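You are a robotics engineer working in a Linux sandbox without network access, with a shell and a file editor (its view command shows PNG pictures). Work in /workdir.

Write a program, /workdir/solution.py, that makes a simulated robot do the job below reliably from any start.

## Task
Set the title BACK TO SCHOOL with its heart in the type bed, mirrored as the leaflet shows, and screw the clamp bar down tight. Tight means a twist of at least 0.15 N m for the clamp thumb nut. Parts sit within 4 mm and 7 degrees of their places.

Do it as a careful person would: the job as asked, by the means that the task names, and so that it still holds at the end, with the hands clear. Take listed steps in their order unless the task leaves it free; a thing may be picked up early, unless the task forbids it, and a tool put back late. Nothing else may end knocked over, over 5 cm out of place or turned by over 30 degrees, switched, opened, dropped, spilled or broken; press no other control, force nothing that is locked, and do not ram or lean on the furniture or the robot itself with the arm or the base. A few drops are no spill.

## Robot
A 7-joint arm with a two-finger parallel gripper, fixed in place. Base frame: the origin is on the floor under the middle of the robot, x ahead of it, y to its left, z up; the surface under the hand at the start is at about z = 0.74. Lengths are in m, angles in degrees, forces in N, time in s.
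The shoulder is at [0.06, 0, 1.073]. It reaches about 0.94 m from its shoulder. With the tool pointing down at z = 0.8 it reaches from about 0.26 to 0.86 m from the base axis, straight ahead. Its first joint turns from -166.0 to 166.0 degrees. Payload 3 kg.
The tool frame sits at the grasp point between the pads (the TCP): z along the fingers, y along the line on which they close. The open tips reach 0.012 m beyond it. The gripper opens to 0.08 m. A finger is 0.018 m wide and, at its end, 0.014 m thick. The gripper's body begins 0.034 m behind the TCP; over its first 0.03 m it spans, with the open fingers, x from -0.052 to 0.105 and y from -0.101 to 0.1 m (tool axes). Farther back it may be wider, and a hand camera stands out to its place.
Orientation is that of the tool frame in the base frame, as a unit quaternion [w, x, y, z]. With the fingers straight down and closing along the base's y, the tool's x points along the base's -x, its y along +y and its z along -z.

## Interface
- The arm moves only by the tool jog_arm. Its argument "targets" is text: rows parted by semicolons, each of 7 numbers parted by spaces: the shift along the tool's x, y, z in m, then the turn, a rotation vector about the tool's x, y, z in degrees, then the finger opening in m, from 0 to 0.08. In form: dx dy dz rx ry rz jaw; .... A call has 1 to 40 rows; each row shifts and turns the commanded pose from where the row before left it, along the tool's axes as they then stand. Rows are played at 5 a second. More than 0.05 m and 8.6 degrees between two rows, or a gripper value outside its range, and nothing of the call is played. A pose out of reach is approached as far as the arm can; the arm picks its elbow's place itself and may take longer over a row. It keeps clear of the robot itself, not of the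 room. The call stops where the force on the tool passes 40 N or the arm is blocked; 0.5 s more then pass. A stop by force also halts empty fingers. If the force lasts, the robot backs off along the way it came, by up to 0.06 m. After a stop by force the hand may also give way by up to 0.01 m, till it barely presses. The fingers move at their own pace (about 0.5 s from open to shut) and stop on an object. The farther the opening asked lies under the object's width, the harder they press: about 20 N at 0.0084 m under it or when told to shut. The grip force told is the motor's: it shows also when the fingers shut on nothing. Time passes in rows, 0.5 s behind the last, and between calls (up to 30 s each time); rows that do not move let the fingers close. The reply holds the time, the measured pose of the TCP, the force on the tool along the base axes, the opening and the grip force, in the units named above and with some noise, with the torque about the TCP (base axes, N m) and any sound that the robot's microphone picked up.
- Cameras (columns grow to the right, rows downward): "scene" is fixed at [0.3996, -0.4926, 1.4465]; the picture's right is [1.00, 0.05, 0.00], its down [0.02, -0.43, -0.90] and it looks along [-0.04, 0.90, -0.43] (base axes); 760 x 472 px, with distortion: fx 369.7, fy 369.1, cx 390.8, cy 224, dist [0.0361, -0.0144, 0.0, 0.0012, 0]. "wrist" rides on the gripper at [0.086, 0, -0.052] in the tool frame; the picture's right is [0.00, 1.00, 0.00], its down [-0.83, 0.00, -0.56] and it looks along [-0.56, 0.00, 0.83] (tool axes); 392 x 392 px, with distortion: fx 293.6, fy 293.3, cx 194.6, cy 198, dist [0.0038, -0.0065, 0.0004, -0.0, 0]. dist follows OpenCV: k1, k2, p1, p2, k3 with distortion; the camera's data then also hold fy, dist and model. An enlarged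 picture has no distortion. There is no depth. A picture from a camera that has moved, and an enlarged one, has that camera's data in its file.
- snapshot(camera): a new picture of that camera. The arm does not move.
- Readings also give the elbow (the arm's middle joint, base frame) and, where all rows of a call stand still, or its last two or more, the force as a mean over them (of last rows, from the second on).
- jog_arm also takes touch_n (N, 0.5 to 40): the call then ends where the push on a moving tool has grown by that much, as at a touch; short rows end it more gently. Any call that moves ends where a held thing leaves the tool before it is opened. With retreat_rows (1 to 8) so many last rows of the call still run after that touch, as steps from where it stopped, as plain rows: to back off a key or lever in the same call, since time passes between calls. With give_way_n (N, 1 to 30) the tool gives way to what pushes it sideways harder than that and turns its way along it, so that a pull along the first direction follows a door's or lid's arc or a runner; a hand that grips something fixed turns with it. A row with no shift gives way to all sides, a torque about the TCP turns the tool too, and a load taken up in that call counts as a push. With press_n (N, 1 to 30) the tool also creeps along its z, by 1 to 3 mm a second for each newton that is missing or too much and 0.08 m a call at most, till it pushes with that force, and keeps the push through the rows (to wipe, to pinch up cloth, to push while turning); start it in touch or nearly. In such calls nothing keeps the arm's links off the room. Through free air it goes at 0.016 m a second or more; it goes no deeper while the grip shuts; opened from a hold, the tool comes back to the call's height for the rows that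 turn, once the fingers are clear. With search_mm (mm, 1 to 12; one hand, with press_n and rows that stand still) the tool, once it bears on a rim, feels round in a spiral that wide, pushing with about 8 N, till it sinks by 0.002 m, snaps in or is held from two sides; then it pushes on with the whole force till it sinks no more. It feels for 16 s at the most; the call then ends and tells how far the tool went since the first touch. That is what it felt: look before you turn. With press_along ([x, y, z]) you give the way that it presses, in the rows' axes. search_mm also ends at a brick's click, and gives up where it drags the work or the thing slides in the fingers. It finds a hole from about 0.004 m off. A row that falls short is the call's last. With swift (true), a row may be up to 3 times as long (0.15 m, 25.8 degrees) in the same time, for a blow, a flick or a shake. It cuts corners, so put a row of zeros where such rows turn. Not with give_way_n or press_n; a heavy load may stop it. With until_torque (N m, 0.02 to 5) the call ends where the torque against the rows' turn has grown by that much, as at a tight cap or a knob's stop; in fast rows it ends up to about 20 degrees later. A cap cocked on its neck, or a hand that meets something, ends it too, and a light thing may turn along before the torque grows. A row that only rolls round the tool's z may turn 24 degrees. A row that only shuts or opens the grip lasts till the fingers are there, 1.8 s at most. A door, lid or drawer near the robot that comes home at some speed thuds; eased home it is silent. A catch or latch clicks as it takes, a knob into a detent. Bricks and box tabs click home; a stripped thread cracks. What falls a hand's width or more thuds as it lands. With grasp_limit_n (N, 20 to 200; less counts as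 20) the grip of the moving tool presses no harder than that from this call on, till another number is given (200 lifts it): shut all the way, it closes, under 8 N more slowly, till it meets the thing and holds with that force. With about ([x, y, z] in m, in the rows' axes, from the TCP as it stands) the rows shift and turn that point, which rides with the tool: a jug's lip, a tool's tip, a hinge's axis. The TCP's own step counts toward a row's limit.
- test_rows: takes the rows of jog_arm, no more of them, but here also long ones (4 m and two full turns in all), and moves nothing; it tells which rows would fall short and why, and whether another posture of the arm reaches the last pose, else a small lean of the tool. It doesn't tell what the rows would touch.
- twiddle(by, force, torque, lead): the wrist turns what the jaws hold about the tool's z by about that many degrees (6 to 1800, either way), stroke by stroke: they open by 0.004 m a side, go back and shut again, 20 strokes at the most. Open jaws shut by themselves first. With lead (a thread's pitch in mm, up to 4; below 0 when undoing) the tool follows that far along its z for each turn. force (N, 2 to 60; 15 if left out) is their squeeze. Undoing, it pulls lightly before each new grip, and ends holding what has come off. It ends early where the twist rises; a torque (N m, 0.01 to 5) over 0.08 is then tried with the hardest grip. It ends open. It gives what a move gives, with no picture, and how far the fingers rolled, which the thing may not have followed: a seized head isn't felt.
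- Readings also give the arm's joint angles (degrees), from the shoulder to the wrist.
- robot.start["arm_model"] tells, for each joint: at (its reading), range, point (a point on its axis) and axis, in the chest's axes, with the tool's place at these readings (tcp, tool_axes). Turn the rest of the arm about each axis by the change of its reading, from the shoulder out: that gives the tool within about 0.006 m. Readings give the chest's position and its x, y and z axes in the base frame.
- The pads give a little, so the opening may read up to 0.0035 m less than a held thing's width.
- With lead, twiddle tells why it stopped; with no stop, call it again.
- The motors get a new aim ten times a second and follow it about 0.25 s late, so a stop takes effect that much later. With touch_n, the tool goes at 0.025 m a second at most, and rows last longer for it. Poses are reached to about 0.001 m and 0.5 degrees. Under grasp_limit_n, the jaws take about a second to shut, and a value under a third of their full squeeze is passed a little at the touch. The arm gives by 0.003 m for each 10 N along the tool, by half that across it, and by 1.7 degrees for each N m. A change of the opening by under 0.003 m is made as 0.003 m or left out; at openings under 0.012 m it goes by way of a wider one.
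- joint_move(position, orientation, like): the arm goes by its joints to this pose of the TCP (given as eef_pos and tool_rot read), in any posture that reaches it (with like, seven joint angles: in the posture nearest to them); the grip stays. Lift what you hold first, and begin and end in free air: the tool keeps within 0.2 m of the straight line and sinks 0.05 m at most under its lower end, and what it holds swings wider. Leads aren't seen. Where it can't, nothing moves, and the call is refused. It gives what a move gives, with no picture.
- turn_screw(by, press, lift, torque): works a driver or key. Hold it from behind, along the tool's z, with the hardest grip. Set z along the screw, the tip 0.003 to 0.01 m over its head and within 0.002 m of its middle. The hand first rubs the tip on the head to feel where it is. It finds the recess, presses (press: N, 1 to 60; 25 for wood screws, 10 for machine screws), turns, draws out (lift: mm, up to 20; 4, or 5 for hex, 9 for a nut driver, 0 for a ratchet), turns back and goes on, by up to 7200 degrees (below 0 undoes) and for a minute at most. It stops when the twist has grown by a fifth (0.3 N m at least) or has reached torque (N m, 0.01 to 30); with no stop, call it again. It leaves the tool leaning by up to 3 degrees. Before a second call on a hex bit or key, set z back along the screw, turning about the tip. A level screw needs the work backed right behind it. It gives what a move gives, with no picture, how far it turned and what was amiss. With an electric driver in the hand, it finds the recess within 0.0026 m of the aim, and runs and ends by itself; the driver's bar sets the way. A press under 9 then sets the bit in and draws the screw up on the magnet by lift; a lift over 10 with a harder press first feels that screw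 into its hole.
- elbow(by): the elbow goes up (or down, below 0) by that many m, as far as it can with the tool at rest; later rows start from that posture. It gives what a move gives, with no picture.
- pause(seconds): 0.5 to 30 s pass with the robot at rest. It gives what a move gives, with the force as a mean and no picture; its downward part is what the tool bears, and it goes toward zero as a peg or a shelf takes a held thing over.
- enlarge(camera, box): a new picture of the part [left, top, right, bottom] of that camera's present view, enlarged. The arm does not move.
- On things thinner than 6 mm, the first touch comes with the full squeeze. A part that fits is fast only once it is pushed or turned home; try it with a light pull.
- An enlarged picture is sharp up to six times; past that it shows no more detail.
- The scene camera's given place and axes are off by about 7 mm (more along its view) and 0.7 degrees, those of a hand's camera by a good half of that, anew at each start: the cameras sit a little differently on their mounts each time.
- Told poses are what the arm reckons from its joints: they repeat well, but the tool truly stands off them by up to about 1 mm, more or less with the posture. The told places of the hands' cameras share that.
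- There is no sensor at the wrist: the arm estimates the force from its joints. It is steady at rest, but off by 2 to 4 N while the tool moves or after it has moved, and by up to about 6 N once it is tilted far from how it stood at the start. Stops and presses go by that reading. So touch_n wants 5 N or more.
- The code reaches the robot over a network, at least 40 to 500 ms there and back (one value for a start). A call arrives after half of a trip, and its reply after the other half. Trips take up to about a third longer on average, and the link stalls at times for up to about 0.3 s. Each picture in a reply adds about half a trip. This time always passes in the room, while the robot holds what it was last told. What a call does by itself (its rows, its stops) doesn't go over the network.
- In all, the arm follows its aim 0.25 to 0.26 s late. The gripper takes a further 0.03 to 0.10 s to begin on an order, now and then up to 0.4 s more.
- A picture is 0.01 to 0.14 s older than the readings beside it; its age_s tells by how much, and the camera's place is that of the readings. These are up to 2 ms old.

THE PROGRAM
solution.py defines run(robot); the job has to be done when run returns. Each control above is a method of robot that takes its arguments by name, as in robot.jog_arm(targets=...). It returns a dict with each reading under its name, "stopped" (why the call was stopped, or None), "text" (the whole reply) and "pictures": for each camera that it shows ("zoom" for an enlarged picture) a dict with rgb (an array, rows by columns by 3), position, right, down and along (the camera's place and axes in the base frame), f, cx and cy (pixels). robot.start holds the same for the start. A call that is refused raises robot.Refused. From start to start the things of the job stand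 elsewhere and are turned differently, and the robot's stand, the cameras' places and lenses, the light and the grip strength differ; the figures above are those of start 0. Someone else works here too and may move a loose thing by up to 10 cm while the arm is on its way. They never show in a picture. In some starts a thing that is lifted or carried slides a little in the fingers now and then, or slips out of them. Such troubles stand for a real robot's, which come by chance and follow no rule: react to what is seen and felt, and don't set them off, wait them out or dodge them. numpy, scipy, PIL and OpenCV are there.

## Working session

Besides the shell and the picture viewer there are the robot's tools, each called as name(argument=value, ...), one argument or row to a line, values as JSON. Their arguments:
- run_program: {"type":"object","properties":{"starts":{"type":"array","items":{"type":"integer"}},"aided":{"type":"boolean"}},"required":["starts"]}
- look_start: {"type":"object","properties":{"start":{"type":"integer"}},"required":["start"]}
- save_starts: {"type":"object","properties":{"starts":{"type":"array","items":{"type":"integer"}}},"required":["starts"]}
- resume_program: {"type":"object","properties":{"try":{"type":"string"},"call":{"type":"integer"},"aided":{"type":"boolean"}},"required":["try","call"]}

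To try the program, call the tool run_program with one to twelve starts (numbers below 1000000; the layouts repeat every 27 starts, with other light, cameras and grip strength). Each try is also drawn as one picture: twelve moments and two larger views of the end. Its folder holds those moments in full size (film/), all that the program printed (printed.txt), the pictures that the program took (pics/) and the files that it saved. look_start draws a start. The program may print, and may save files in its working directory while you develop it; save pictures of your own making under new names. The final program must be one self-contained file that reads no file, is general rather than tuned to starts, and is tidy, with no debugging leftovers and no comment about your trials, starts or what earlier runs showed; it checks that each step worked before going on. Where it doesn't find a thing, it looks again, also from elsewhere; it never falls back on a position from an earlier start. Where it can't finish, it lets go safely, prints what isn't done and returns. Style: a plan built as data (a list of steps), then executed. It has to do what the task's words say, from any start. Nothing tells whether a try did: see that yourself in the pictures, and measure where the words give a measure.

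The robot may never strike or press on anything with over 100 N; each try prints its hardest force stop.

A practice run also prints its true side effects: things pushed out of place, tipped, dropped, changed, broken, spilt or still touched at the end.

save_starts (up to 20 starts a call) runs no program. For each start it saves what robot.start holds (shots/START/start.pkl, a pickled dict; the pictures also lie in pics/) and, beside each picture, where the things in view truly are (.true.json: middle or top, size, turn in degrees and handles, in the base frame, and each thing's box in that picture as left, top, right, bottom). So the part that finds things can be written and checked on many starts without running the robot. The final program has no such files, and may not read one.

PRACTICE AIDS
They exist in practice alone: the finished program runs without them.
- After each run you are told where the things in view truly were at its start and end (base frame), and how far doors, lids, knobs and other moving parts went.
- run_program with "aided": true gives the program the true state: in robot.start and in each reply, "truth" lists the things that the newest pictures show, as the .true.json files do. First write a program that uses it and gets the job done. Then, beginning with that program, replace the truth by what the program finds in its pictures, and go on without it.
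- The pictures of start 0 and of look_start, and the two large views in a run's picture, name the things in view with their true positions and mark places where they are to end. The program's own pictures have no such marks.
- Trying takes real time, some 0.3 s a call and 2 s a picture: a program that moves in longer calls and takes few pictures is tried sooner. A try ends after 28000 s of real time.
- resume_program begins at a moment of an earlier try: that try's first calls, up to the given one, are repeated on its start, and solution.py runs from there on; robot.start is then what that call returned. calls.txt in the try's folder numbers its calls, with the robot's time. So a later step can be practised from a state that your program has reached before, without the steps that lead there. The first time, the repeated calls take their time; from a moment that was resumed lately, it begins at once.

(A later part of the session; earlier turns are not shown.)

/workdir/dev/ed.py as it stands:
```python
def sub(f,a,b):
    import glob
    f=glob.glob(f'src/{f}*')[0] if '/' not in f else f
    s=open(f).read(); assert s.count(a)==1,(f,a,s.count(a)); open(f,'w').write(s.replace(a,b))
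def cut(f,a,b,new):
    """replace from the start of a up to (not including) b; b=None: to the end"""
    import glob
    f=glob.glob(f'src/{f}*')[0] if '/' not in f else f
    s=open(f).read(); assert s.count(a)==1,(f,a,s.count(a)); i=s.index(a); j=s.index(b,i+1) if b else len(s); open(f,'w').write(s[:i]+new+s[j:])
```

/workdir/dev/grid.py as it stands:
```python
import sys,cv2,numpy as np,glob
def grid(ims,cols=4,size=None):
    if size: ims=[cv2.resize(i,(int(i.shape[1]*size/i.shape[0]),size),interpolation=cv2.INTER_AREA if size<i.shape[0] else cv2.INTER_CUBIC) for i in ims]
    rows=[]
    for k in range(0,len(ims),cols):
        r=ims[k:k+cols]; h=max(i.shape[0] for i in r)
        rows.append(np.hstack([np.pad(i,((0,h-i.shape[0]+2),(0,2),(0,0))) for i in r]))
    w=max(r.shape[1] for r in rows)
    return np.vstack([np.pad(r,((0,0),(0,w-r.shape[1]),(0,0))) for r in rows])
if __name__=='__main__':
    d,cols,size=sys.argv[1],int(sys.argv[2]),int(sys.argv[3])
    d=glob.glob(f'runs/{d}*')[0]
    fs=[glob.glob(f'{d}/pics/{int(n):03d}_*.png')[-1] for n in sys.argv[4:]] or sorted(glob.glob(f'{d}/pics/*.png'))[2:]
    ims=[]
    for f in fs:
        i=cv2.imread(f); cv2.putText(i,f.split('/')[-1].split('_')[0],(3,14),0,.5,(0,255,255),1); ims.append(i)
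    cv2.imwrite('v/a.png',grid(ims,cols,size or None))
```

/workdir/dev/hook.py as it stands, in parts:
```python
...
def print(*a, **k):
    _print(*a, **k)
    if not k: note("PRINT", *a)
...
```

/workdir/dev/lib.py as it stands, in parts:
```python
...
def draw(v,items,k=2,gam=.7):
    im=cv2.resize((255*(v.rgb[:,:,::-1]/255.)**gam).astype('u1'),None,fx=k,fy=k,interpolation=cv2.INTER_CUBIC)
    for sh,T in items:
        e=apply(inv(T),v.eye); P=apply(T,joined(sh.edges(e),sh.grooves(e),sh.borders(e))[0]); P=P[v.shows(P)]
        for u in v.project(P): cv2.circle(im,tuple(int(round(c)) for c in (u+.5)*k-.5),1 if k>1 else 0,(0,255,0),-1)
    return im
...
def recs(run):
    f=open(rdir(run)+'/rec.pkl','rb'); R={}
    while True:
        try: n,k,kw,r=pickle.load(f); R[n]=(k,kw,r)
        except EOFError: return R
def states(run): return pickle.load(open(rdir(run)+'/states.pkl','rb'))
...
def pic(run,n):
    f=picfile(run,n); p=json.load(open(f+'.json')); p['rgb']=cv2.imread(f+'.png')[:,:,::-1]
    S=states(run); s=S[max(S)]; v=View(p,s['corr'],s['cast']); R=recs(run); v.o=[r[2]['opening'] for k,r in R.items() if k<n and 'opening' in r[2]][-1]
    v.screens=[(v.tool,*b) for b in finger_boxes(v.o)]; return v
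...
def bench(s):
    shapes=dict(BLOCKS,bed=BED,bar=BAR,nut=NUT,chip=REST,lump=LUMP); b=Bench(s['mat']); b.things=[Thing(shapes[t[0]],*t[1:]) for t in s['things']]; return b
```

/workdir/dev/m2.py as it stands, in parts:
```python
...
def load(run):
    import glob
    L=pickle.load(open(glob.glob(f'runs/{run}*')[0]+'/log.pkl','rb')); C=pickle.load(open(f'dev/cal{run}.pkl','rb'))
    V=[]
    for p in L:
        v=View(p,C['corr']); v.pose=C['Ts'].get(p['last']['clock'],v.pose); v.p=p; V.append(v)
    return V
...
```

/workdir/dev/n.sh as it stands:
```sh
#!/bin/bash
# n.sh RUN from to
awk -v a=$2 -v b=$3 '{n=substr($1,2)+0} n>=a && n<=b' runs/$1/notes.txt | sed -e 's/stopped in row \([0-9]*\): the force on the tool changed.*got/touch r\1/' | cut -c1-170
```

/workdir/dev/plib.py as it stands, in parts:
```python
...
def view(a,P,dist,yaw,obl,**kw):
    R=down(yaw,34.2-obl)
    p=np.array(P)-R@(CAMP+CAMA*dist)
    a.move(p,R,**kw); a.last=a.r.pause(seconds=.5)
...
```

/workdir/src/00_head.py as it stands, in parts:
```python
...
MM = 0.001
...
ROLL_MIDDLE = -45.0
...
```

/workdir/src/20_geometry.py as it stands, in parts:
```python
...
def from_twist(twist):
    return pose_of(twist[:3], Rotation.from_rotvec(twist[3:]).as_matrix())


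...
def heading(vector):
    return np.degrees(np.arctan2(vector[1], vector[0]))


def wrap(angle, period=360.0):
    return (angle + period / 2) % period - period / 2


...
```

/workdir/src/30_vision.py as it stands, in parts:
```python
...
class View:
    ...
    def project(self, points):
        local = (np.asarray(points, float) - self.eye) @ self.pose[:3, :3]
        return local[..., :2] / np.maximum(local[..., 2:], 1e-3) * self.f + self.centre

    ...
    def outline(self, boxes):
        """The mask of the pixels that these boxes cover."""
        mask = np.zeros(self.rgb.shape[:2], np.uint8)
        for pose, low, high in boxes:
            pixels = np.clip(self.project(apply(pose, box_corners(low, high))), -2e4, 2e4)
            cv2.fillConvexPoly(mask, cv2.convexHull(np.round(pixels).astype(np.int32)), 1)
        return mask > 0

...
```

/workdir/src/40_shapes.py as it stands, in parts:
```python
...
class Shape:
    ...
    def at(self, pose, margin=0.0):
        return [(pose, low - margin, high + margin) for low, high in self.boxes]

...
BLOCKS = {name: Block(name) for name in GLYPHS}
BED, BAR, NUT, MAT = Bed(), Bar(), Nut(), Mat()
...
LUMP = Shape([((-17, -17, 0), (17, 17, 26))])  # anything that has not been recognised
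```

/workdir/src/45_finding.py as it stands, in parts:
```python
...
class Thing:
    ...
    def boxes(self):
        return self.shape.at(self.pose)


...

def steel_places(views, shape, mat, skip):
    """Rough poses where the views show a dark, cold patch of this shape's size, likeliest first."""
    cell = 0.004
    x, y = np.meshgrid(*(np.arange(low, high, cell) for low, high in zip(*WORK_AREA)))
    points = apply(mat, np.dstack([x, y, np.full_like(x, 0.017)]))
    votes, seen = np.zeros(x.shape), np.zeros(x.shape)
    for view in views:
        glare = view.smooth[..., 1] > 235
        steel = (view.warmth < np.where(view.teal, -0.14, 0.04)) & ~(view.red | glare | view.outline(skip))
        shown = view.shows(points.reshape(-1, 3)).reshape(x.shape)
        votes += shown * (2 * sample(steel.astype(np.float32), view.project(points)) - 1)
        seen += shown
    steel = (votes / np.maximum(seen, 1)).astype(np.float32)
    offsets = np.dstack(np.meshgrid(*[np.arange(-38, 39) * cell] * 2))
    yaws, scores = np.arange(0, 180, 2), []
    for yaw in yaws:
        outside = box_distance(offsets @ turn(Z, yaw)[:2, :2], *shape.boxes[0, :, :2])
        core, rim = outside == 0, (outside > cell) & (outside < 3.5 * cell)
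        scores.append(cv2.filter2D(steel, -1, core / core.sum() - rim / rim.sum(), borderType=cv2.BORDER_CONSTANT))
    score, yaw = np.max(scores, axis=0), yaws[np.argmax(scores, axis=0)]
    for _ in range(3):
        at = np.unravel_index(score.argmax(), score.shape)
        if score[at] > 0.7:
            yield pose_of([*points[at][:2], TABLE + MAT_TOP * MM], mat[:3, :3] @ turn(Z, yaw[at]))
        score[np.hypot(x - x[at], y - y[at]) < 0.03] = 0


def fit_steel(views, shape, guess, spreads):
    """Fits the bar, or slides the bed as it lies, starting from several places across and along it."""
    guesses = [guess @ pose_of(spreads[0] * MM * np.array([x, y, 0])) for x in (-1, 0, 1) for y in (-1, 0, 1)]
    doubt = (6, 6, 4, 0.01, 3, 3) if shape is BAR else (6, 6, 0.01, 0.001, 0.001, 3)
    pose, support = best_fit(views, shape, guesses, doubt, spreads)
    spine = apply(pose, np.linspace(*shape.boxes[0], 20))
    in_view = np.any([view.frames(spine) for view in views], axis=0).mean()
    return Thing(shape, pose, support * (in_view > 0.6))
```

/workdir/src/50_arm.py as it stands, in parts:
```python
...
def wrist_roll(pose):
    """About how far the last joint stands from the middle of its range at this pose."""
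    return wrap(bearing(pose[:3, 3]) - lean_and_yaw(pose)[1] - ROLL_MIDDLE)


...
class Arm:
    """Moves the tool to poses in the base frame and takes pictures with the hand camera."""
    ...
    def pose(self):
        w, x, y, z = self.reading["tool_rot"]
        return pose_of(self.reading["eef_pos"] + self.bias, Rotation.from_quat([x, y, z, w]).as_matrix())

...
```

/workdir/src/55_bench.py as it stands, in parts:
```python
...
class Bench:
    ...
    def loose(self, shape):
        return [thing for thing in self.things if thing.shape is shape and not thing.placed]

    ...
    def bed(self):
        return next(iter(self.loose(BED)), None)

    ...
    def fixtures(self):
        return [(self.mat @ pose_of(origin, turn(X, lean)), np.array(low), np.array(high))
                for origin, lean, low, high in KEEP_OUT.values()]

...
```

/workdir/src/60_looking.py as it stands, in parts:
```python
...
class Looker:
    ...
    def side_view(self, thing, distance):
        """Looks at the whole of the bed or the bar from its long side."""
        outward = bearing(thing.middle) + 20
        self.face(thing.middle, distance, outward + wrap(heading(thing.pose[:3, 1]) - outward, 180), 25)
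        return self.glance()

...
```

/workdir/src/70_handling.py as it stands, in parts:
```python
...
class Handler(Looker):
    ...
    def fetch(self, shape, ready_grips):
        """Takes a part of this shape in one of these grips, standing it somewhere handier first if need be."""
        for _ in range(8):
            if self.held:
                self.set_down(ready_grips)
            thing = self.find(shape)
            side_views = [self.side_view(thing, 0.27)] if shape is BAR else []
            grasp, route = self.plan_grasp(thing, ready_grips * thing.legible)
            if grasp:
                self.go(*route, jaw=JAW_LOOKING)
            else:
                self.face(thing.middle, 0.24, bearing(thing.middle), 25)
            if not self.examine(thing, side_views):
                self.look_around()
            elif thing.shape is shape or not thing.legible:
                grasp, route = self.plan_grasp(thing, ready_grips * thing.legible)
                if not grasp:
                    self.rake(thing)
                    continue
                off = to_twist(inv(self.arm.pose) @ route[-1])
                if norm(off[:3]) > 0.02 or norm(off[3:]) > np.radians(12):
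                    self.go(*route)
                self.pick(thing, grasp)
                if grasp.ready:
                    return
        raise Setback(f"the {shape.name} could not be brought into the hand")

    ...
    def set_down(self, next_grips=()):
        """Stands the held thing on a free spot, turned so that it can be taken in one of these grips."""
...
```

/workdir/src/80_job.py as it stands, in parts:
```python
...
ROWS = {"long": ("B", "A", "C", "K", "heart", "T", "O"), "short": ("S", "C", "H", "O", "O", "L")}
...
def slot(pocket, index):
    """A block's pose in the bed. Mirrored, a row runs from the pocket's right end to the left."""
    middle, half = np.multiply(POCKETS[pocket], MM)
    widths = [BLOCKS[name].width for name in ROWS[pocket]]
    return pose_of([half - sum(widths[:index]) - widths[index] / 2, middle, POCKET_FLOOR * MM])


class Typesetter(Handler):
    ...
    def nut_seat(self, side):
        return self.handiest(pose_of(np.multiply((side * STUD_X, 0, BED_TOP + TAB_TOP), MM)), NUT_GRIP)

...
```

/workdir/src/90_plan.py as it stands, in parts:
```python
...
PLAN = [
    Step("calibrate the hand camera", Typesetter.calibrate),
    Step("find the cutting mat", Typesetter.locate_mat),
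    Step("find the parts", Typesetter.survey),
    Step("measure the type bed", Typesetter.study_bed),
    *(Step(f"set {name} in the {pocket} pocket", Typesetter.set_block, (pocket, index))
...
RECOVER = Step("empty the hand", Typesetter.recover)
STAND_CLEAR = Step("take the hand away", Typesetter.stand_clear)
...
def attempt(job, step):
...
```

```bash
cd /workdir && cat > /tmp/e.py <<'E'
exec(open('dev/ed.py').read())
sub('70','self.set_down(ready_grips)','self.set_down([grip for _, grip in ready_grips])')
E
python3 /tmp/e.py; cat > dev/mock.py <<'E'
from lib import *
import lib, traceback
class Mock:
    Refused=KeyError
    def __init__(s,T): s.T=T; s.o=.05; s.job=None; s.n=0; s.start=s.read()
    def read(s):
        x,y,z,w=Rotation.from_matrix(s.T[:3,:3]).as_quat()
        return {'eef_pos':s.T[:3,3].copy(),'tool_rot':[w,x,y,z],'opening':s.o,'stopped':None,'joint angles':[0]*6+[wrist_roll(s.T)+ROLL_MIDDLE],'ft_force':0,'grip_force':0}
    def jog_arm(s,targets,**k):
        s.n+=1
        for r in targets.split(';'):
            v=np.array(r.split(),float); assert norm(v[:3])<=.05 and (norm(v[3:6])<=8.6 or (abs(v[5])<=24 and not v[:5].any())) and 0<=v[6]<=.08,v
            s.T=s.T@from_twist(np.r_[v[:3],np.radians(v[3:6])]); s.o=max(v[6],s.job.w)
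        return s.read()
    def test_rows(s,targets): assert len(targets.split(';'))<=40; return {}
    def twiddle(s,**k): return dict(s.read(),stopped='torque')
class J(Typesetter):
    w=0
    def __init__(s,st):
        s.robot=r=Mock(st['aim']); r.job=s; a=s.arm=Arm.__new__(Arm); a.robot,a.reading,a.jaw,a.bias,a.aim=r,r.start,.05,np.zeros(3),st['aim']
        s.bench=bench(st); s.held=s.grip=None; s.set={}; s.surveys=1; s.log=[]
    def pick(s,t,g): s.w=g.pinch.width-.0006; s.log.append(t.shape.name); super().pick(t,g)
    def rake(s,t): s.log.append('RAKE'); super().rake(t)
    def release(s,g): t=super().release(g); s.w=0; t.legible=True; return t
    def glance(s): pass
    def look(s,*a): return s
    def behind(s,b): return s
    def examine(s,*a): return True
    def measure_bed(s): return True
    def measure_grip(s): pass
    def study_bed(s): s.side_view(s.bench.bed,.38); s.side_view(s.bench.bed,.24)
    def block_in_place(s,p,i,v): t=s.set[p,i]; t.pose=s.bench.bed.pose@slot(p,i); t.placed=True; return True
    def high_bar_ends(s):
        s.k=getattr(s,'k',0)+1; s.set['bar'].placed=s.k>1; return [1]*(s.k==1)
    def nut_height(s,side):
        t=s.set['nut',side]; t.placed=True; t.h=max(0,getattr(t,'h',8)-2); t.pose=s.bench.bed.pose@s.nut_seat(side); return t.h
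    def find_bar(s,v): pass
    def find_bed(s,v): pass
    def survey(s): pass
    def sight_stud(s,*a): pass
lib.fit_edges=lambda v,sh,p,*a:(p,1)
runs={}
for d in sorted(glob.glob('runs/*/states.pkl')):
    S=pickle.load(open(d,'rb'))
    if 4 in S and 'aim' in S[4]: runs[int(d.split('start')[1].split('/')[0])%27]=S[4]
for L in [int(a) for a in sys.argv[1:]] or sorted(runs):
    if L not in runs: continue
    j=J(runs[L]); t0=time.time(); bad=[]
    for st in PLAN[4:]+[STAND_CLEAR]:
        try: st.action(j,*st.arguments)
        except Setback as e:
            bad.append(str(e)); attempt(j,RECOVER)
            if st.action is Typesetter.set_block:
                j.set[st.arguments]=Thing(BLOCKS[ROWS[st.arguments[0]][st.arguments[1]]],j.bench.bed.pose@slot(*st.arguments))
            else: break
    print(L,j.robot.n,'%ds'%(time.time()-t0),' '.join(j.log),bad,flush=True)
E
(timeout 560 python3 dev/mock.py $(seq 0 13) > /tmp/m1 2>&1 &  timeout 560 python3 dev/mock.py $(seq 14 26) > /tmp/m2 2>&1; wait); cat /tmp/m1 /tmp/m2 | tail -50
```

```text
0 209 9s B B A C C K heart T T O S C H H O O L RAKE RAKE ['there is no room or reach to take the bar']
1 306 5s B B A C K heart T T T O S C C H O O L L bar nut nut []
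2 253 19s B A C K heart T T O S C H O O L bar nut RAKE RAKE RAKE RAKE ['there is no room or reach to take the nut']
3 273 2s B A C K heart T O C H H O O L bar nut nut nut nut ['the S is nowhere to be seen']
4 242 3s A C K heart T O S C O O O L bar nut nut ['the B is nowhere to be seen', 'the H is nowhere to be seen']
5 297 6s B B A C K heart T T T O S C H O O O L bar nut nut []
7 293 3s B A C K heart T O S S C L O O L L bar nut nut nut nut ['the H is nowhere to be seen']
8 286 2s B A A C K heart T O S S C H O O L bar nut nut nut []
9 290 3s B A C K heart T O S C C H O O L L bar bar nut nut []
10 294 5s B B A A C K K heart T O S C H O O L L bar nut nut []
11 296 4s B B A C K heart T O S C H O O O L L bar bar nut nut []
12 264 3s B A C K heart T O O S C H O O L bar nut nut []
14 266 2s B A C K heart T O S C H O O L bar bar nut nut []
15 273 5s B B A C K heart T O S S C H H O RAKE L bar nut nut ['there is no room or reach to take the O']
17 198 14s B T C K heart T T O C H O O L bar RAKE RAKE RAKE ['the A is nowhere to be seen', 'the S is nowhere to be seen', 'there is no room or reach to take the nut']
18 295 3s B A C K heart T O S C H H O O L bar bar nut nut nut nut []
20 276 2s B A C C K heart O S C H O O L L bar nut nut nut ['the T is nowhere to be seen']
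21 255 0s B A C K heart T O S C H O O L bar nut nut []
22 264 3s A C K heart T O S C H H O O O L bar nut nut ['the B is nowhere to be seen']
24 314 8s B B A A C K K A T O S S C H O O L L bar bar nut nut ['the heart is nowhere to be seen']
25 256 0s B A C K heart T O S C H O O L bar nut nut []
26 296 3s B B A C K K heart T O S C H O O L L bar bar nut nut []
```

```bash
cd /workdir && n=$(grep "PRINT set O" runs/025_start147/notes.txt | head -1 | cut -d' ' -f1 | tr -d '#'); dev/n.sh 025_start147 $((n-8)) $((n+6)); awk '/===== 24/{f=1} f' runs/025_start147/notes.txt | grep -v placed | cut -c1-170; for s in 147 156 160 149; do grep "examine bar" runs/025_start$s/notes.txt; done
```

```text
#188 grasp False [ 0.   0.  20.5] [ 0.  0. -1.] 0.031 0.4705
#191 examine O@[ 586.  -158.9  758.6] yaw -17.7 tilt 1.1 m 0.88 [ 1.18 -2.17 -1.66  1.08  0.08  0.54]
#192 grasp True [-1.3 -0.  20. ] [ 0. -0. -1.] 0.0276 0.4707
#195 stopped: touch r8
#196 PRINT set O in the long pocket: the fingers met something on their way in
#197 grasp True [-1.3 -0.  20. ] [ 0. -0. -1.] 0.0276 0.4707
#200 examine O@[ 586.  -158.8  759. ] yaw 161.6 tilt 1.3 m 0.85 [  0.17  -0.02   0.36  -1.96  -0.3  179.39]
#201 grasp True [-1.3 -0.  20. ] [-0.02  0.   -1.  ] 0.0276 0.4664
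#518 ===== 24 inspect the work robot 1032s real 1480s
#521 steel [np.float64(0.57), np.float64(0.51), np.float64(0.48), np.float64(0.57)] bed@[499.3 -79.  761. ] yaw -2.6 tilt 2.7 m 0.57
#524 study [ 1.77  0.28 -2.56  0.38  1.99  1.15] [ 0.    0.   -2.5   0.47 -0.75  0.  ] 0.6392
#530 bar [ 0.77  0.24  0.19  0.73 -0.32  4.43] 0.8592
#531 nut [-0.74 -0.71  3.08  0.09 -0.89 -0.  ] 0.9058
#532 nut [-0.35  0.26 -0.23 -0.4  -1.11  0.  ] 0.9092
#532 PRINT inspect the work: out of place: bar, nut
#535 steel [np.float64(0.51), np.float64(0.46), np.float64(0.45), np.float64(0.53)] bed@[501.7 -79.6 758.5] yaw -0.4 tilt 0.0 m 0.53
#538 study [-0.05  0.27  0.16  0.82 -0.68 -0.08] [ 0.    0.   -2.34  0.82 -0.68  0.  ] 0.6395
#544 bar [ 0.01 -0.31  2.55  0.01 -0.27  3.35] 0.8461
#545 nut [-0.68 -0.46  1.78 -0.67 -0.16 -0.  ] 0.9035
#546 nut [-0.11  0.2   0.92 -1.25 -0.52  0.  ] 0.9022
#546 PRINT The title is set and clamped.
#546 ===== 25 None robot 1054s real 1515s
#362 examine bar@[669.5 -99.3 759.8] yaw 90.2 tilt 0.1 m 0.81 [-1.3   0.03 -0.01 -0.   -0.07  0.16]
#368 examine bar@[622.7 406.9 751.6] yaw 134.0 tilt 0.1 m 0.83 [-1.19 -0.64 -0.92 -0.    0.06  0.3 ]
#371 examine bar@[ 366.7 -579.3  758.3] yaw -134.9 tilt 0.1 m 0.80 [-0.02  0.18  0.89  0.    0.08 -0.24]
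#340 examine bar@[665.5 488.2 752.5] yaw 126.9 tilt 0.1 m 0.82 [-0.82 -1.48  0.    0.   -0.06  0.03]
```

```bash
cd /workdir && cat > dev/a.py <<'E'
from lib import *
run=sys.argv[1]; S=states(run); R=recs(run); b=bench(S[3])
wide=[n for n,r in R.items() if r[0]=='enlarge' and r[1]['box'][2]-r[1]['box'][0]==392 and S[2]['call']<n<=S[3]['call']]
ims=[]
for n in wide:
    v=pic(run,n); im=draw(v,[],1)
    for m,c in ((v.outline(b.boxes()),(0,255,0)),(v.outline(b.fixtures()[:2]),(255,0,0))):
        cv2.drawContours(im,cv2.findContours(m.astype('u1'),cv2.RETR_LIST,cv2.CHAIN_APPROX_NONE)[0],-1,c,1)
    ims.append(im)
cv2.imwrite('v/a.png',cv2.resize(np.vstack([np.hstack(ims[3:6][::-1]),np.hstack(ims[:3])]),None,fx=1.3,fy=1.3))
print([(t.shape.name,(t.middle*1000).round(),t.legible) for t in b.things if t.shape is LUMP or not t.legible])
E
python3 dev/a.py 025_start139
```

```text
[]
```

View /workdir/v/a.png

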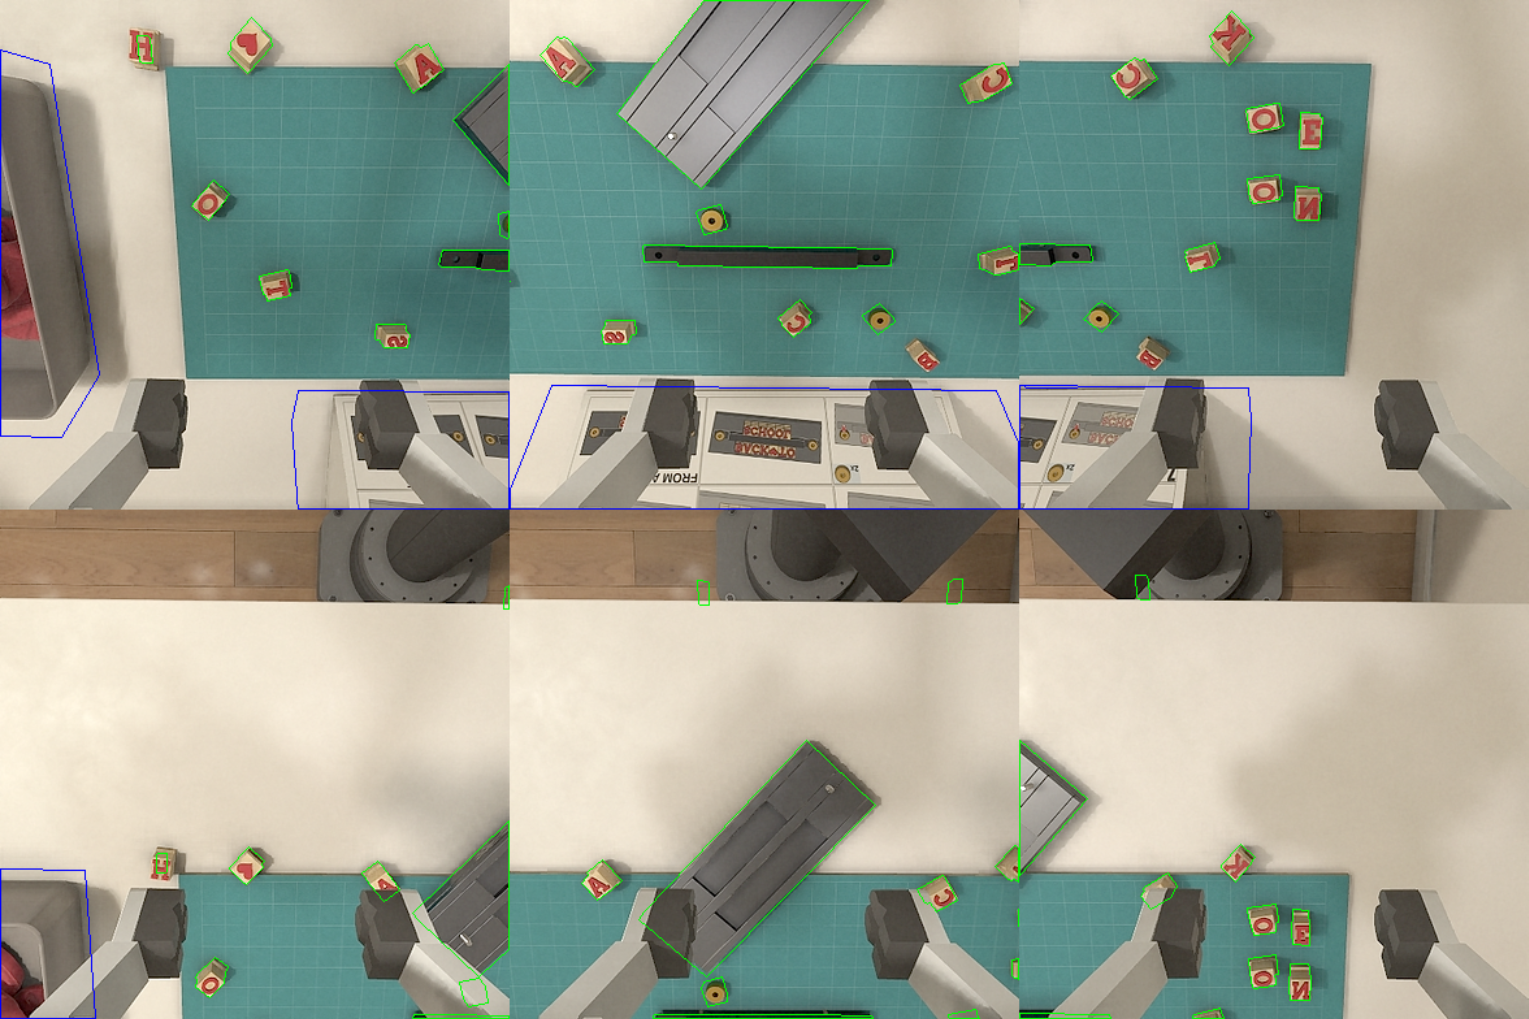

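```bash
cd /workdir && cat > dev/t25.py <<'E'
from lib import *
import lib
data=[]
for d in sorted(glob.glob('runs/02[45]*')):
    run=d[5:]; S=states(run); R=recs(run); b=bench(S[4])
    wide=[n for n,r in R.items() if r[0]=='enlarge' and r[1]['box'][2]-r[1]['box'][0]==392 and S[2]['call']<n<=S[4]['call']]
    data.append((run,b,[pic(run,n) for n in wide]))
def err(views,b,sh):
    t=b.loose(sh)[0]; skip=b.fixtures()+(BED.at(b.bed.pose,3*MM) if sh is BAR else [])
    g=list(lib.steel_places(views,sh,b.mat,skip))
    return min([int(norm((x-t.pose)[:2,3])*1000+2*abs(wrap(heading(x[:3,0])-heading(t.pose[:3,0]),180))) for x in g]+[999])
src=open('src/45_finding.py').read(); src=src[src.index('def steel_places'):src.index('def fit_steel')]
for name,s in [('now',src)]+[(t,src.replace('-0.14, 0.04','-0.14, '+t)) for t in ('0.0','0.06')]+[('rel',src.replace('-0.14, 0.04','-0.14, 0.065+0.06*np.log(view.smooth[...,1]/200+.04)')),('rel2',src.replace('-0.14, 0.04','-0.14, 0.08+0.08*np.log(view.smooth[...,1]/200+.04)'))]:
    exec(s,lib.__dict__)
    print(name,'survey',[err(v[:6],b,BED) for r,b,v in data]); print('   far',[err(v[6:7],b,BED) for r,b,v in data]); print('   bar',[err(v[:6],b,BAR) for r,b,v in data])
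for r,b,vs in data:
    for v in vs:
        m=v.outline(BED.at(b.bed.pose,-4*MM)[:1])&~v.outline(v.screens)&(v.smooth[...,1]>150)
        if m.sum()>1500: print(r,np.percentile(v.warmth[m],(50,90)),np.percentile(v.smooth[m][:,1],(50,90)),end=' | ')
r,b,vs=[x for x in data if x[0].endswith('139')][0]
for v in vs[2:4]:
    u=v.project(np.array([.729,.03,.763])).astype(int); print(np.percentile(v.redness[u[1]-8:u[1]+8,u[0]-8:u[0]+8],(10,50,80,95)))
E
python3 dev/t25.py
```

```text
now survey [1, 5, 5, 2, 2, 3, 2, 6, 2, 3, 2, 2, 5, 5, 4, 4, 3, 4, 1, 4, 8, 3, 5, 1]
   far [1, 4, 3, 2, 2, 3, 2, 31, 2, 3, 2, 2, 3, 2, 1, 999, 2, 5, 1, 4, 9, 3, 3, 1]
   bar [5, 5, 6, 6, 2, 8, 5, 8, 6, 1, 4, 5, 5, 1, 9, 5, 4, 6, 7, 7, 6, 5, 3, 2]
0.0 survey [1, 7, 3, 2, 2, 3, 2, 4, 2, 3, 2, 2, 5, 3, 5, 4, 3, 4, 1, 4, 2, 3, 3, 1]
   far [1, 4, 3, 2, 2, 3, 2, 127, 2, 3, 2, 2, 3, 2, 1, 999, 2, 6, 1, 4, 11, 3, 3, 1]
   bar [5, 5, 6, 6, 2, 8, 5, 8, 6, 1, 4, 5, 5, 1, 9, 5, 4, 6, 7, 7, 6, 5, 3, 2]
0.06 survey [1, 5, 5, 2, 2, 3, 2, 9, 2, 3, 2, 2, 5, 3, 4, 4, 3, 4, 1, 4, 8, 6, 5, 1]
   far [1, 4, 3, 2, 2, 3, 2, 31, 2, 3, 2, 2, 3, 2, 1, 999, 2, 5, 1, 6, 14, 3, 3, 1]
   bar [5, 5, 6, 6, 2, 8, 5, 8, 6, 1, 4, 5, 5, 1, 9, 5, 4, 6, 7, 7, 6, 5, 3, 2]
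rel survey [1, 7, 7, 2, 2, 3, 2, 4, 2, 3, 2, 2, 5, 5, 5, 4, 3, 4, 1, 4, 2, 3, 3, 1]
   far [1, 4, 3, 2, 2, 3, 2, 29, 2, 3, 2, 2, 3, 3, 1, 999, 2, 5, 1, 4, 26, 6, 3, 1]
   bar [5, 5, 6, 6, 2, 8, 5, 8, 6, 1, 4, 5, 5, 1, 9, 5, 4, 6, 7, 7, 6, 5, 3, 2]
rel2 survey [1, 7, 7, 2, 2, 3, 2, 4, 2, 3, 2, 2, 5, 5, 5, 4, 3, 4, 1, 4, 2, 3, 5, 1]
   far [1, 4, 3, 2, 2, 3, 2, 15, 2, 3, 2, 2, 3, 3, 1, 999, 2, 5, 1, 4, 10, 3, 3, 1]
   bar [5, 5, 6, 6, 2, 8, 5, 8, 6, 1, 4, 5, 5, 1, 9, 5, 4, 6, 7, 7, 6, 5, 3, 2]
024_start109 [-0.03 -0.02] [159.3  168.23] | 024_start113 [-0.03 -0.02] [156.9  163.44] | 024_start115 [-0.02 -0.01] [171.89 200.23] | 024_start116 [-0.05 -0.02] [157.04 165.24] | 024_start117 [-0.01  0.01] [160.1  175.61] | 024_start126 [0.02 0.04] [162.99 179.52] | 024_start126 [0.03 0.04] [166.98 186.74] | 024_start128 [-0.05 -0.01] [155.95 162.62] | 025_start145 [0.01 0.02] [165.09 183.92] | 025_start145 [0.01 0.02] [168.34 184.32] | 025_start153 [-0.03 -0.02] [166.23 178.66] | 025_start153 [0.   0.02] [172.3  197.96] | 025_start159 [-0.02 -0.01] [156.83 168.82] | 025_start160 [-0.01 -0.  ] [161.61 174.93] | [-0.24  0.07  0.07  0.07]Traceback (most recent call last):
  File "/workdir/dev/t25.py", line 22, in <module>
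    u=v.project(np.array([.729,.03,.763])).astype(int); print(np.percentile(v.redness[u[1]-8:u[1]+8,u[0]-8:u[0]+8],(10,50,80,95)))
                                                              ~~~~~~~~~~~~~^^^^^^^^^^^^^^^^^^^^^^^^^^^^^^^^^^^^^^^^^^^^^^^^^^^^^^
    return _quantile_unchecked(
        a, q, axis, out, overwrite_input, method, keepdims, weights)
    return _ureduce(a,
                    func=_quantile_ureduce_func,
    ...<5 lines>...
                    overwrite_input=overwrite_input,
                    method=method)
    r = func(a, **kwargs)
    result = _quantile(arr,
                       quantiles=q,
    ...<2 lines>...
                       out=out,
                       weights=wgt)
    slices_having_nans = np.isnan(arr[-1, ...])
                                  ~~~^^^^^^^^^
IndexError: index -1 is out of bounds for axis 0 with size 0
```

```bash
cd /workdir && ls && wc -l src/* && cat build.py && cat src/00_head.py src/10_parts.py
```

```text
build.py
dev
mont.py
pics
runs
shots
solution.py
src
start0
tab.py
tab2.py
v
   33 src/00_head.py
   69 src/10_parts.py
  131 src/20_geometry.py
  173 src/30_vision.py
  209 src/40_shapes.py
  204 src/45_finding.py
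  176 src/50_arm.py
  208 src/55_bench.py
  254 src/60_looking.py
  232 src/70_handling.py
  216 src/80_job.py
   55 src/90_plan.py
 1960 total
"""build.py [final] | [skip=a-b] [resume=RUN:STEP] [extra=file]"""
import sys,glob,pickle
o=dict(a.split('=') for a in sys.argv[1:] if '=' in a)
s=''.join(open(f).read() for f in sorted(glob.glob('src/*.py')))
if 'final' in sys.argv: s=''.join(l for l in s.splitlines(True) if not l.rstrip().endswith('# DEV'))
else:
    s+=open('dev/hook.py').read()
    s+='SKIP = %r\n'%[k for r in o.get('skip','').split(',') if r for k in range(int(r.split('-')[0]),int(r.split('-')[-1])+1)]
    r=[]
    for one in filter(None,o.get('resume','').split(',')):
        run,k=one.split(':'); d=glob.glob(f'runs/{run}')[0]; st=pickle.load(open(d+'/states.pkl','rb'))[int(k)]; r.append((int(k),pickle.dumps(st))); print(d,'call',st['call'])
    s+='RESUMES = %r\n'%(r,)
    if 'extra' in o: s+=open(o['extra']).read()
compile(s,'solution.py','exec'); open('solution.py','w').write(s); print(len(s.splitlines()),'lines')
"""Sets BACK (heart) TO / SCHOOL, mirrored, in the type bed, lays the clamp bar on and screws it down."""

import copy
import itertools
from dataclasses import dataclass

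import cv2
import numpy as np
from numpy.linalg import inv, norm
from scipy.ndimage import gaussian_filter1d, maximum_filter1d
from scipy.optimize import linprog
from scipy.spatial.transform import Rotation

MM = 0.001
X, Y, Z = np.eye(3)

CAMERA_MOUNT = np.array([[0, -0.826797, -0.5625, 0.08635],
                         [1, 0, 0, 0],
                         [0, -0.5625, 0.826797, -0.0519],
                         [0, 0, 0, 1]])


CAMERA_SLANT = 34.2
SHOULDER = np.array([0.06, 0.0, 1.073])
WRIST_BEHIND, WRIST_ASIDE = 0.207, 0.088
ROLL_MIDDLE = -45.0
NEAREST, LONGEST_STRETCH = 0.33, 0.716
PITCH_RANGE = (-25, 45)
JAW_OPEN, JAW_LOOKING, JAW_RAKING = 0.08, 0.07, 0.012
STROKE = 66.0
TABLE = 0.74


# --------------------------------------------------------------------------------------
# The kit and the hand (lengths in mm; a part's frame lies in the middle of its underside)
# --------------------------------------------------------------------------------------

# The raised, mirrored letters as seen from above: outlines and holes, in tenths of a mm.
GLYPHS = {
    "A": "-26,100 -76,-62 -90,-62 -90,-100 -18,-100 -18,-62 -36,-62 -28,-36 28,-36 36,-62 18,-62 18,-100 "
         "90,-100 90,-62 76,-62 26,100 | 0,56 17,1 -17,1",
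    "B": "70,100 -20,100 -38,95 -50,86 -61,72 -68,51 -68,31 -64,15 -54,1 -63,-12 -68,-24 -70,-39 -68,-56 "
         "-61,-75 -51,-87 -38,-96 -20,-100 70,-100 70,-62 52,-62 52,62 70,62 | 14,-18 14,-62 -16,-62 -24,-58 "
         "-29,-50 -30,-36 -25,-24 -15,-18 | 14,62 14,20 -13,20 -23,25 -28,34 -28,46 -23,56 -13,62",
    "C": "0,100 -24,98 -34,92 -48,81 -72,80 -72,37 -39,37 -22,55 -9,59 0,59 10,55 27,39 33,26 37,3 34,-22 "
         "26,-41 11,-55 -2,-59 -17,-57 -30,-47 -41,-30 -75,-43 -66,-65 -51,-83 -29,-96 -9,-100 8,-99 23,-95 "
         "38,-85 50,-74 68,-42 75,-8 74,15 64,52 42,81 17,97",
    "H": "-87,100 -87,62 -71,62 -71,-62 -87,-62 -87,-100 -19,-100 -19,-62 -35,-62 -35,-14 35,-14 35,-62 "
         "19,-62 19,-100 88,-100 88,-62 71,-62 71,62 88,62 88,100 19,100 19,62 35,62 35,22 -35,22 -35,62 "
         "-19,62 -19,100",
    "K": "-85,100 -85,62 -73,62 -17,4 -71,-62 -85,-62 -85,-100 -26,-100 -26,-62 29,3 29,-62 11,-62 11,-100 "
         "85,-100 85,-62 67,-62 67,62 85,62 85,100 11,100 11,62 29,62 29,8 -26,62 -26,100",
    "L": "68,100 -5,100 -5,62 13,62 13,-62 -30,-62 -30,-25 -67,-25 -67,-100 68,-100 68,-62 50,-62 50,62 68,62",
    "O": "0,100 25,95 48,81 67,59 78,31 83,0 78,-31 67,-59 48,-81 25,-95 0,-100 -25,-95 -48,-81 -67,-59 "
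         "-78,-31 -82,0 -78,31 -67,59 -48,81 -25,95 | 0,60 17,55 31,42 40,23 43,0 40,-23 31,-42 17,-55 0,-60 "
         "-17,-55 -31,-42 -40,-23 -43,0 -40,23 -31,42 -17,55",
    "S": "-8,100 -25,96 -43,83 -53,68 -65,68 -65,29 -25,29 -23,41 -19,50 -12,56 -2,60 11,58 20,47 20,39 10,29 "
         "-37,11 -51,0 -58,-11 -62,-22 -63,-45 -60,-62 -55,-73 -43,-86 -23,-97 -4,-100 23,-95 42,-82 53,-67 "
         "65,-67 65,-28 25,-28 22,-44 13,-57 4,-61 -7,-60 -17,-55 -21,-48 -22,-38 -17,-30 -9,-25 28,-11 46,1 "
         "53,10 59,24 61,53 53,76 39,90 16,99",
    "T": "80,100 -80,100 -80,38 -42,38 -42,62 -20,62 -20,-62 -38,-62 -38,-100 38,-100 38,-62 20,-62 20,62 "
         "42,62 42,38 80,38",
    "heart": "0,51 -9,66 -20,74 -33,79 -49,80 -62,78 -78,69 -91,53 -95,37 -93,23 -86,9 -76,-3 -22,-49 -11,-61 "
             "0,-80 11,-61 22,-49 76,-3 86,9 93,23 95,37 91,53 78,69 62,78 49,80 33,79 20,74 9,66",
    "E": "73,100 -72,100 -72,31 -33,31 -33,62 12,62 12,20 -23,20 -23,-19 12,-19 12,-62 -33,-62 -33,-29 "
         "-72,-29 -72,-100 73,-100 73,-62 54,-62 54,62 73,62",
    "N": "93,100 35,100 -36,-26 -36,62 -23,62 -23,100 -92,100 -92,62 -77,62 -77,-100 -35,-100 36,26 36,-62 "
         "23,-62 23,-100 93,-100 93,-62 77,-62 77,62 93,62",
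}
SIDE_BEARING = 1.25
FOOT_HALF, FOOT_TOP, BODY_HALF, BODY_TOP, GLYPH_TOP = 15.0, 5.0, 12.0, 21.0, 23.0

BED_HALF, BED_TOP, POCKET_FLOOR, POCKET_HALF = (125.0, 46.0), 16.5, 11.5, 15.5
POCKETS = {"long": (21.0, 68.0), "short": (-21.0, 55.0)}  # y of the middle line, half the length
ROW_SLACK = 3.0
STUD_X, STUD_RADIUS, STUD_TIP, STUD_TOP = 106.0, 3.0, 2.0, 30.0
BAR_HALF, TAB_TOP, BACK_HALF, BAR_TOP, HOLE_RADIUS = (120.0, 8.0), 4.0, 86.0, 13.0, 3.5
BEVEL, BACK_BEVEL = 0.15, 0.38
MAT_HALF, MAT_TOP = (380.0, 160.0), 6.0
THREAD_PITCH, THREAD_LENGTH = 1.0, 6.0
NUT_RADIUS, NUT_FACE, NUT_BORE, NUT_COLLAR, NUT_TOP = 11.0, 10.09, 3.3, 3.0, 11.0

FINGERTIP = 12.0
# Edges of a fingertip that the hand camera sees; y counts outward from the pad.
FINGER_LINES = [((8.53, 9.40, 9.80), (8.41, 9.43, -3.85)), ((7.98, 13.95, 10.28), (8.53, 9.40, 9.80)),
                ((8.53, 9.40, 9.80), (8.66, 0.81, 9.31)), ((8.57, 8.03, -5.77), (-9.28, 7.96, -5.87)),
                ((-8.56, 7.59, -5.79), (-8.71, -0.01, -5.51)), ((8.42, 14.31, 8.39), (8.44, 14.39, -5.79)),
                ((-9.28, 7.96, -5.87), (-10.18, 14.02, -16.40))]
FINGER_BOXES = [((-9, 0, -6), (9, 14.4, FINGERTIP)), ((-11.5, 7.5, -19), (11.5, 22, -6)),
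                ((-11.5, 12, -34), (11.5, 28, -19))]
HAND_BOXES = [((-20, -101, -100), (20, 101, -34)), ((-52, -17, -92), (-20, 17, -43)),
              ((20, -15, -100), (107, 15, -58)), ((76, -15, -58), (100, 15, -44)),
              ((-60, -60, -260), (60, 60, -100))]

# Around the mat, in its frame (m): where parts may lie, and what the hand keeps out of (origin, lean, box).
WORK_AREA = ((-0.56, -0.44), (0.56, 0.18))
KEEP_OUT = {"leaflet": ((0, 0.18, 0), -27, (-0.27, 0, 0), (0.25, 0.1, 0.33)),
            "tray": ((0.48, 0, 0), 0, (0, -0.16, 0), (0.3, 0.16, 0.09)),
            "back wall": ((0, 0.36, 0), 0, (-1, 0, 0), (1, 0.1, 1)),
            "side wall": ((-0.66, 0, 0), 0, (-0.1, -1, 0), (0, 1, 1))}
```

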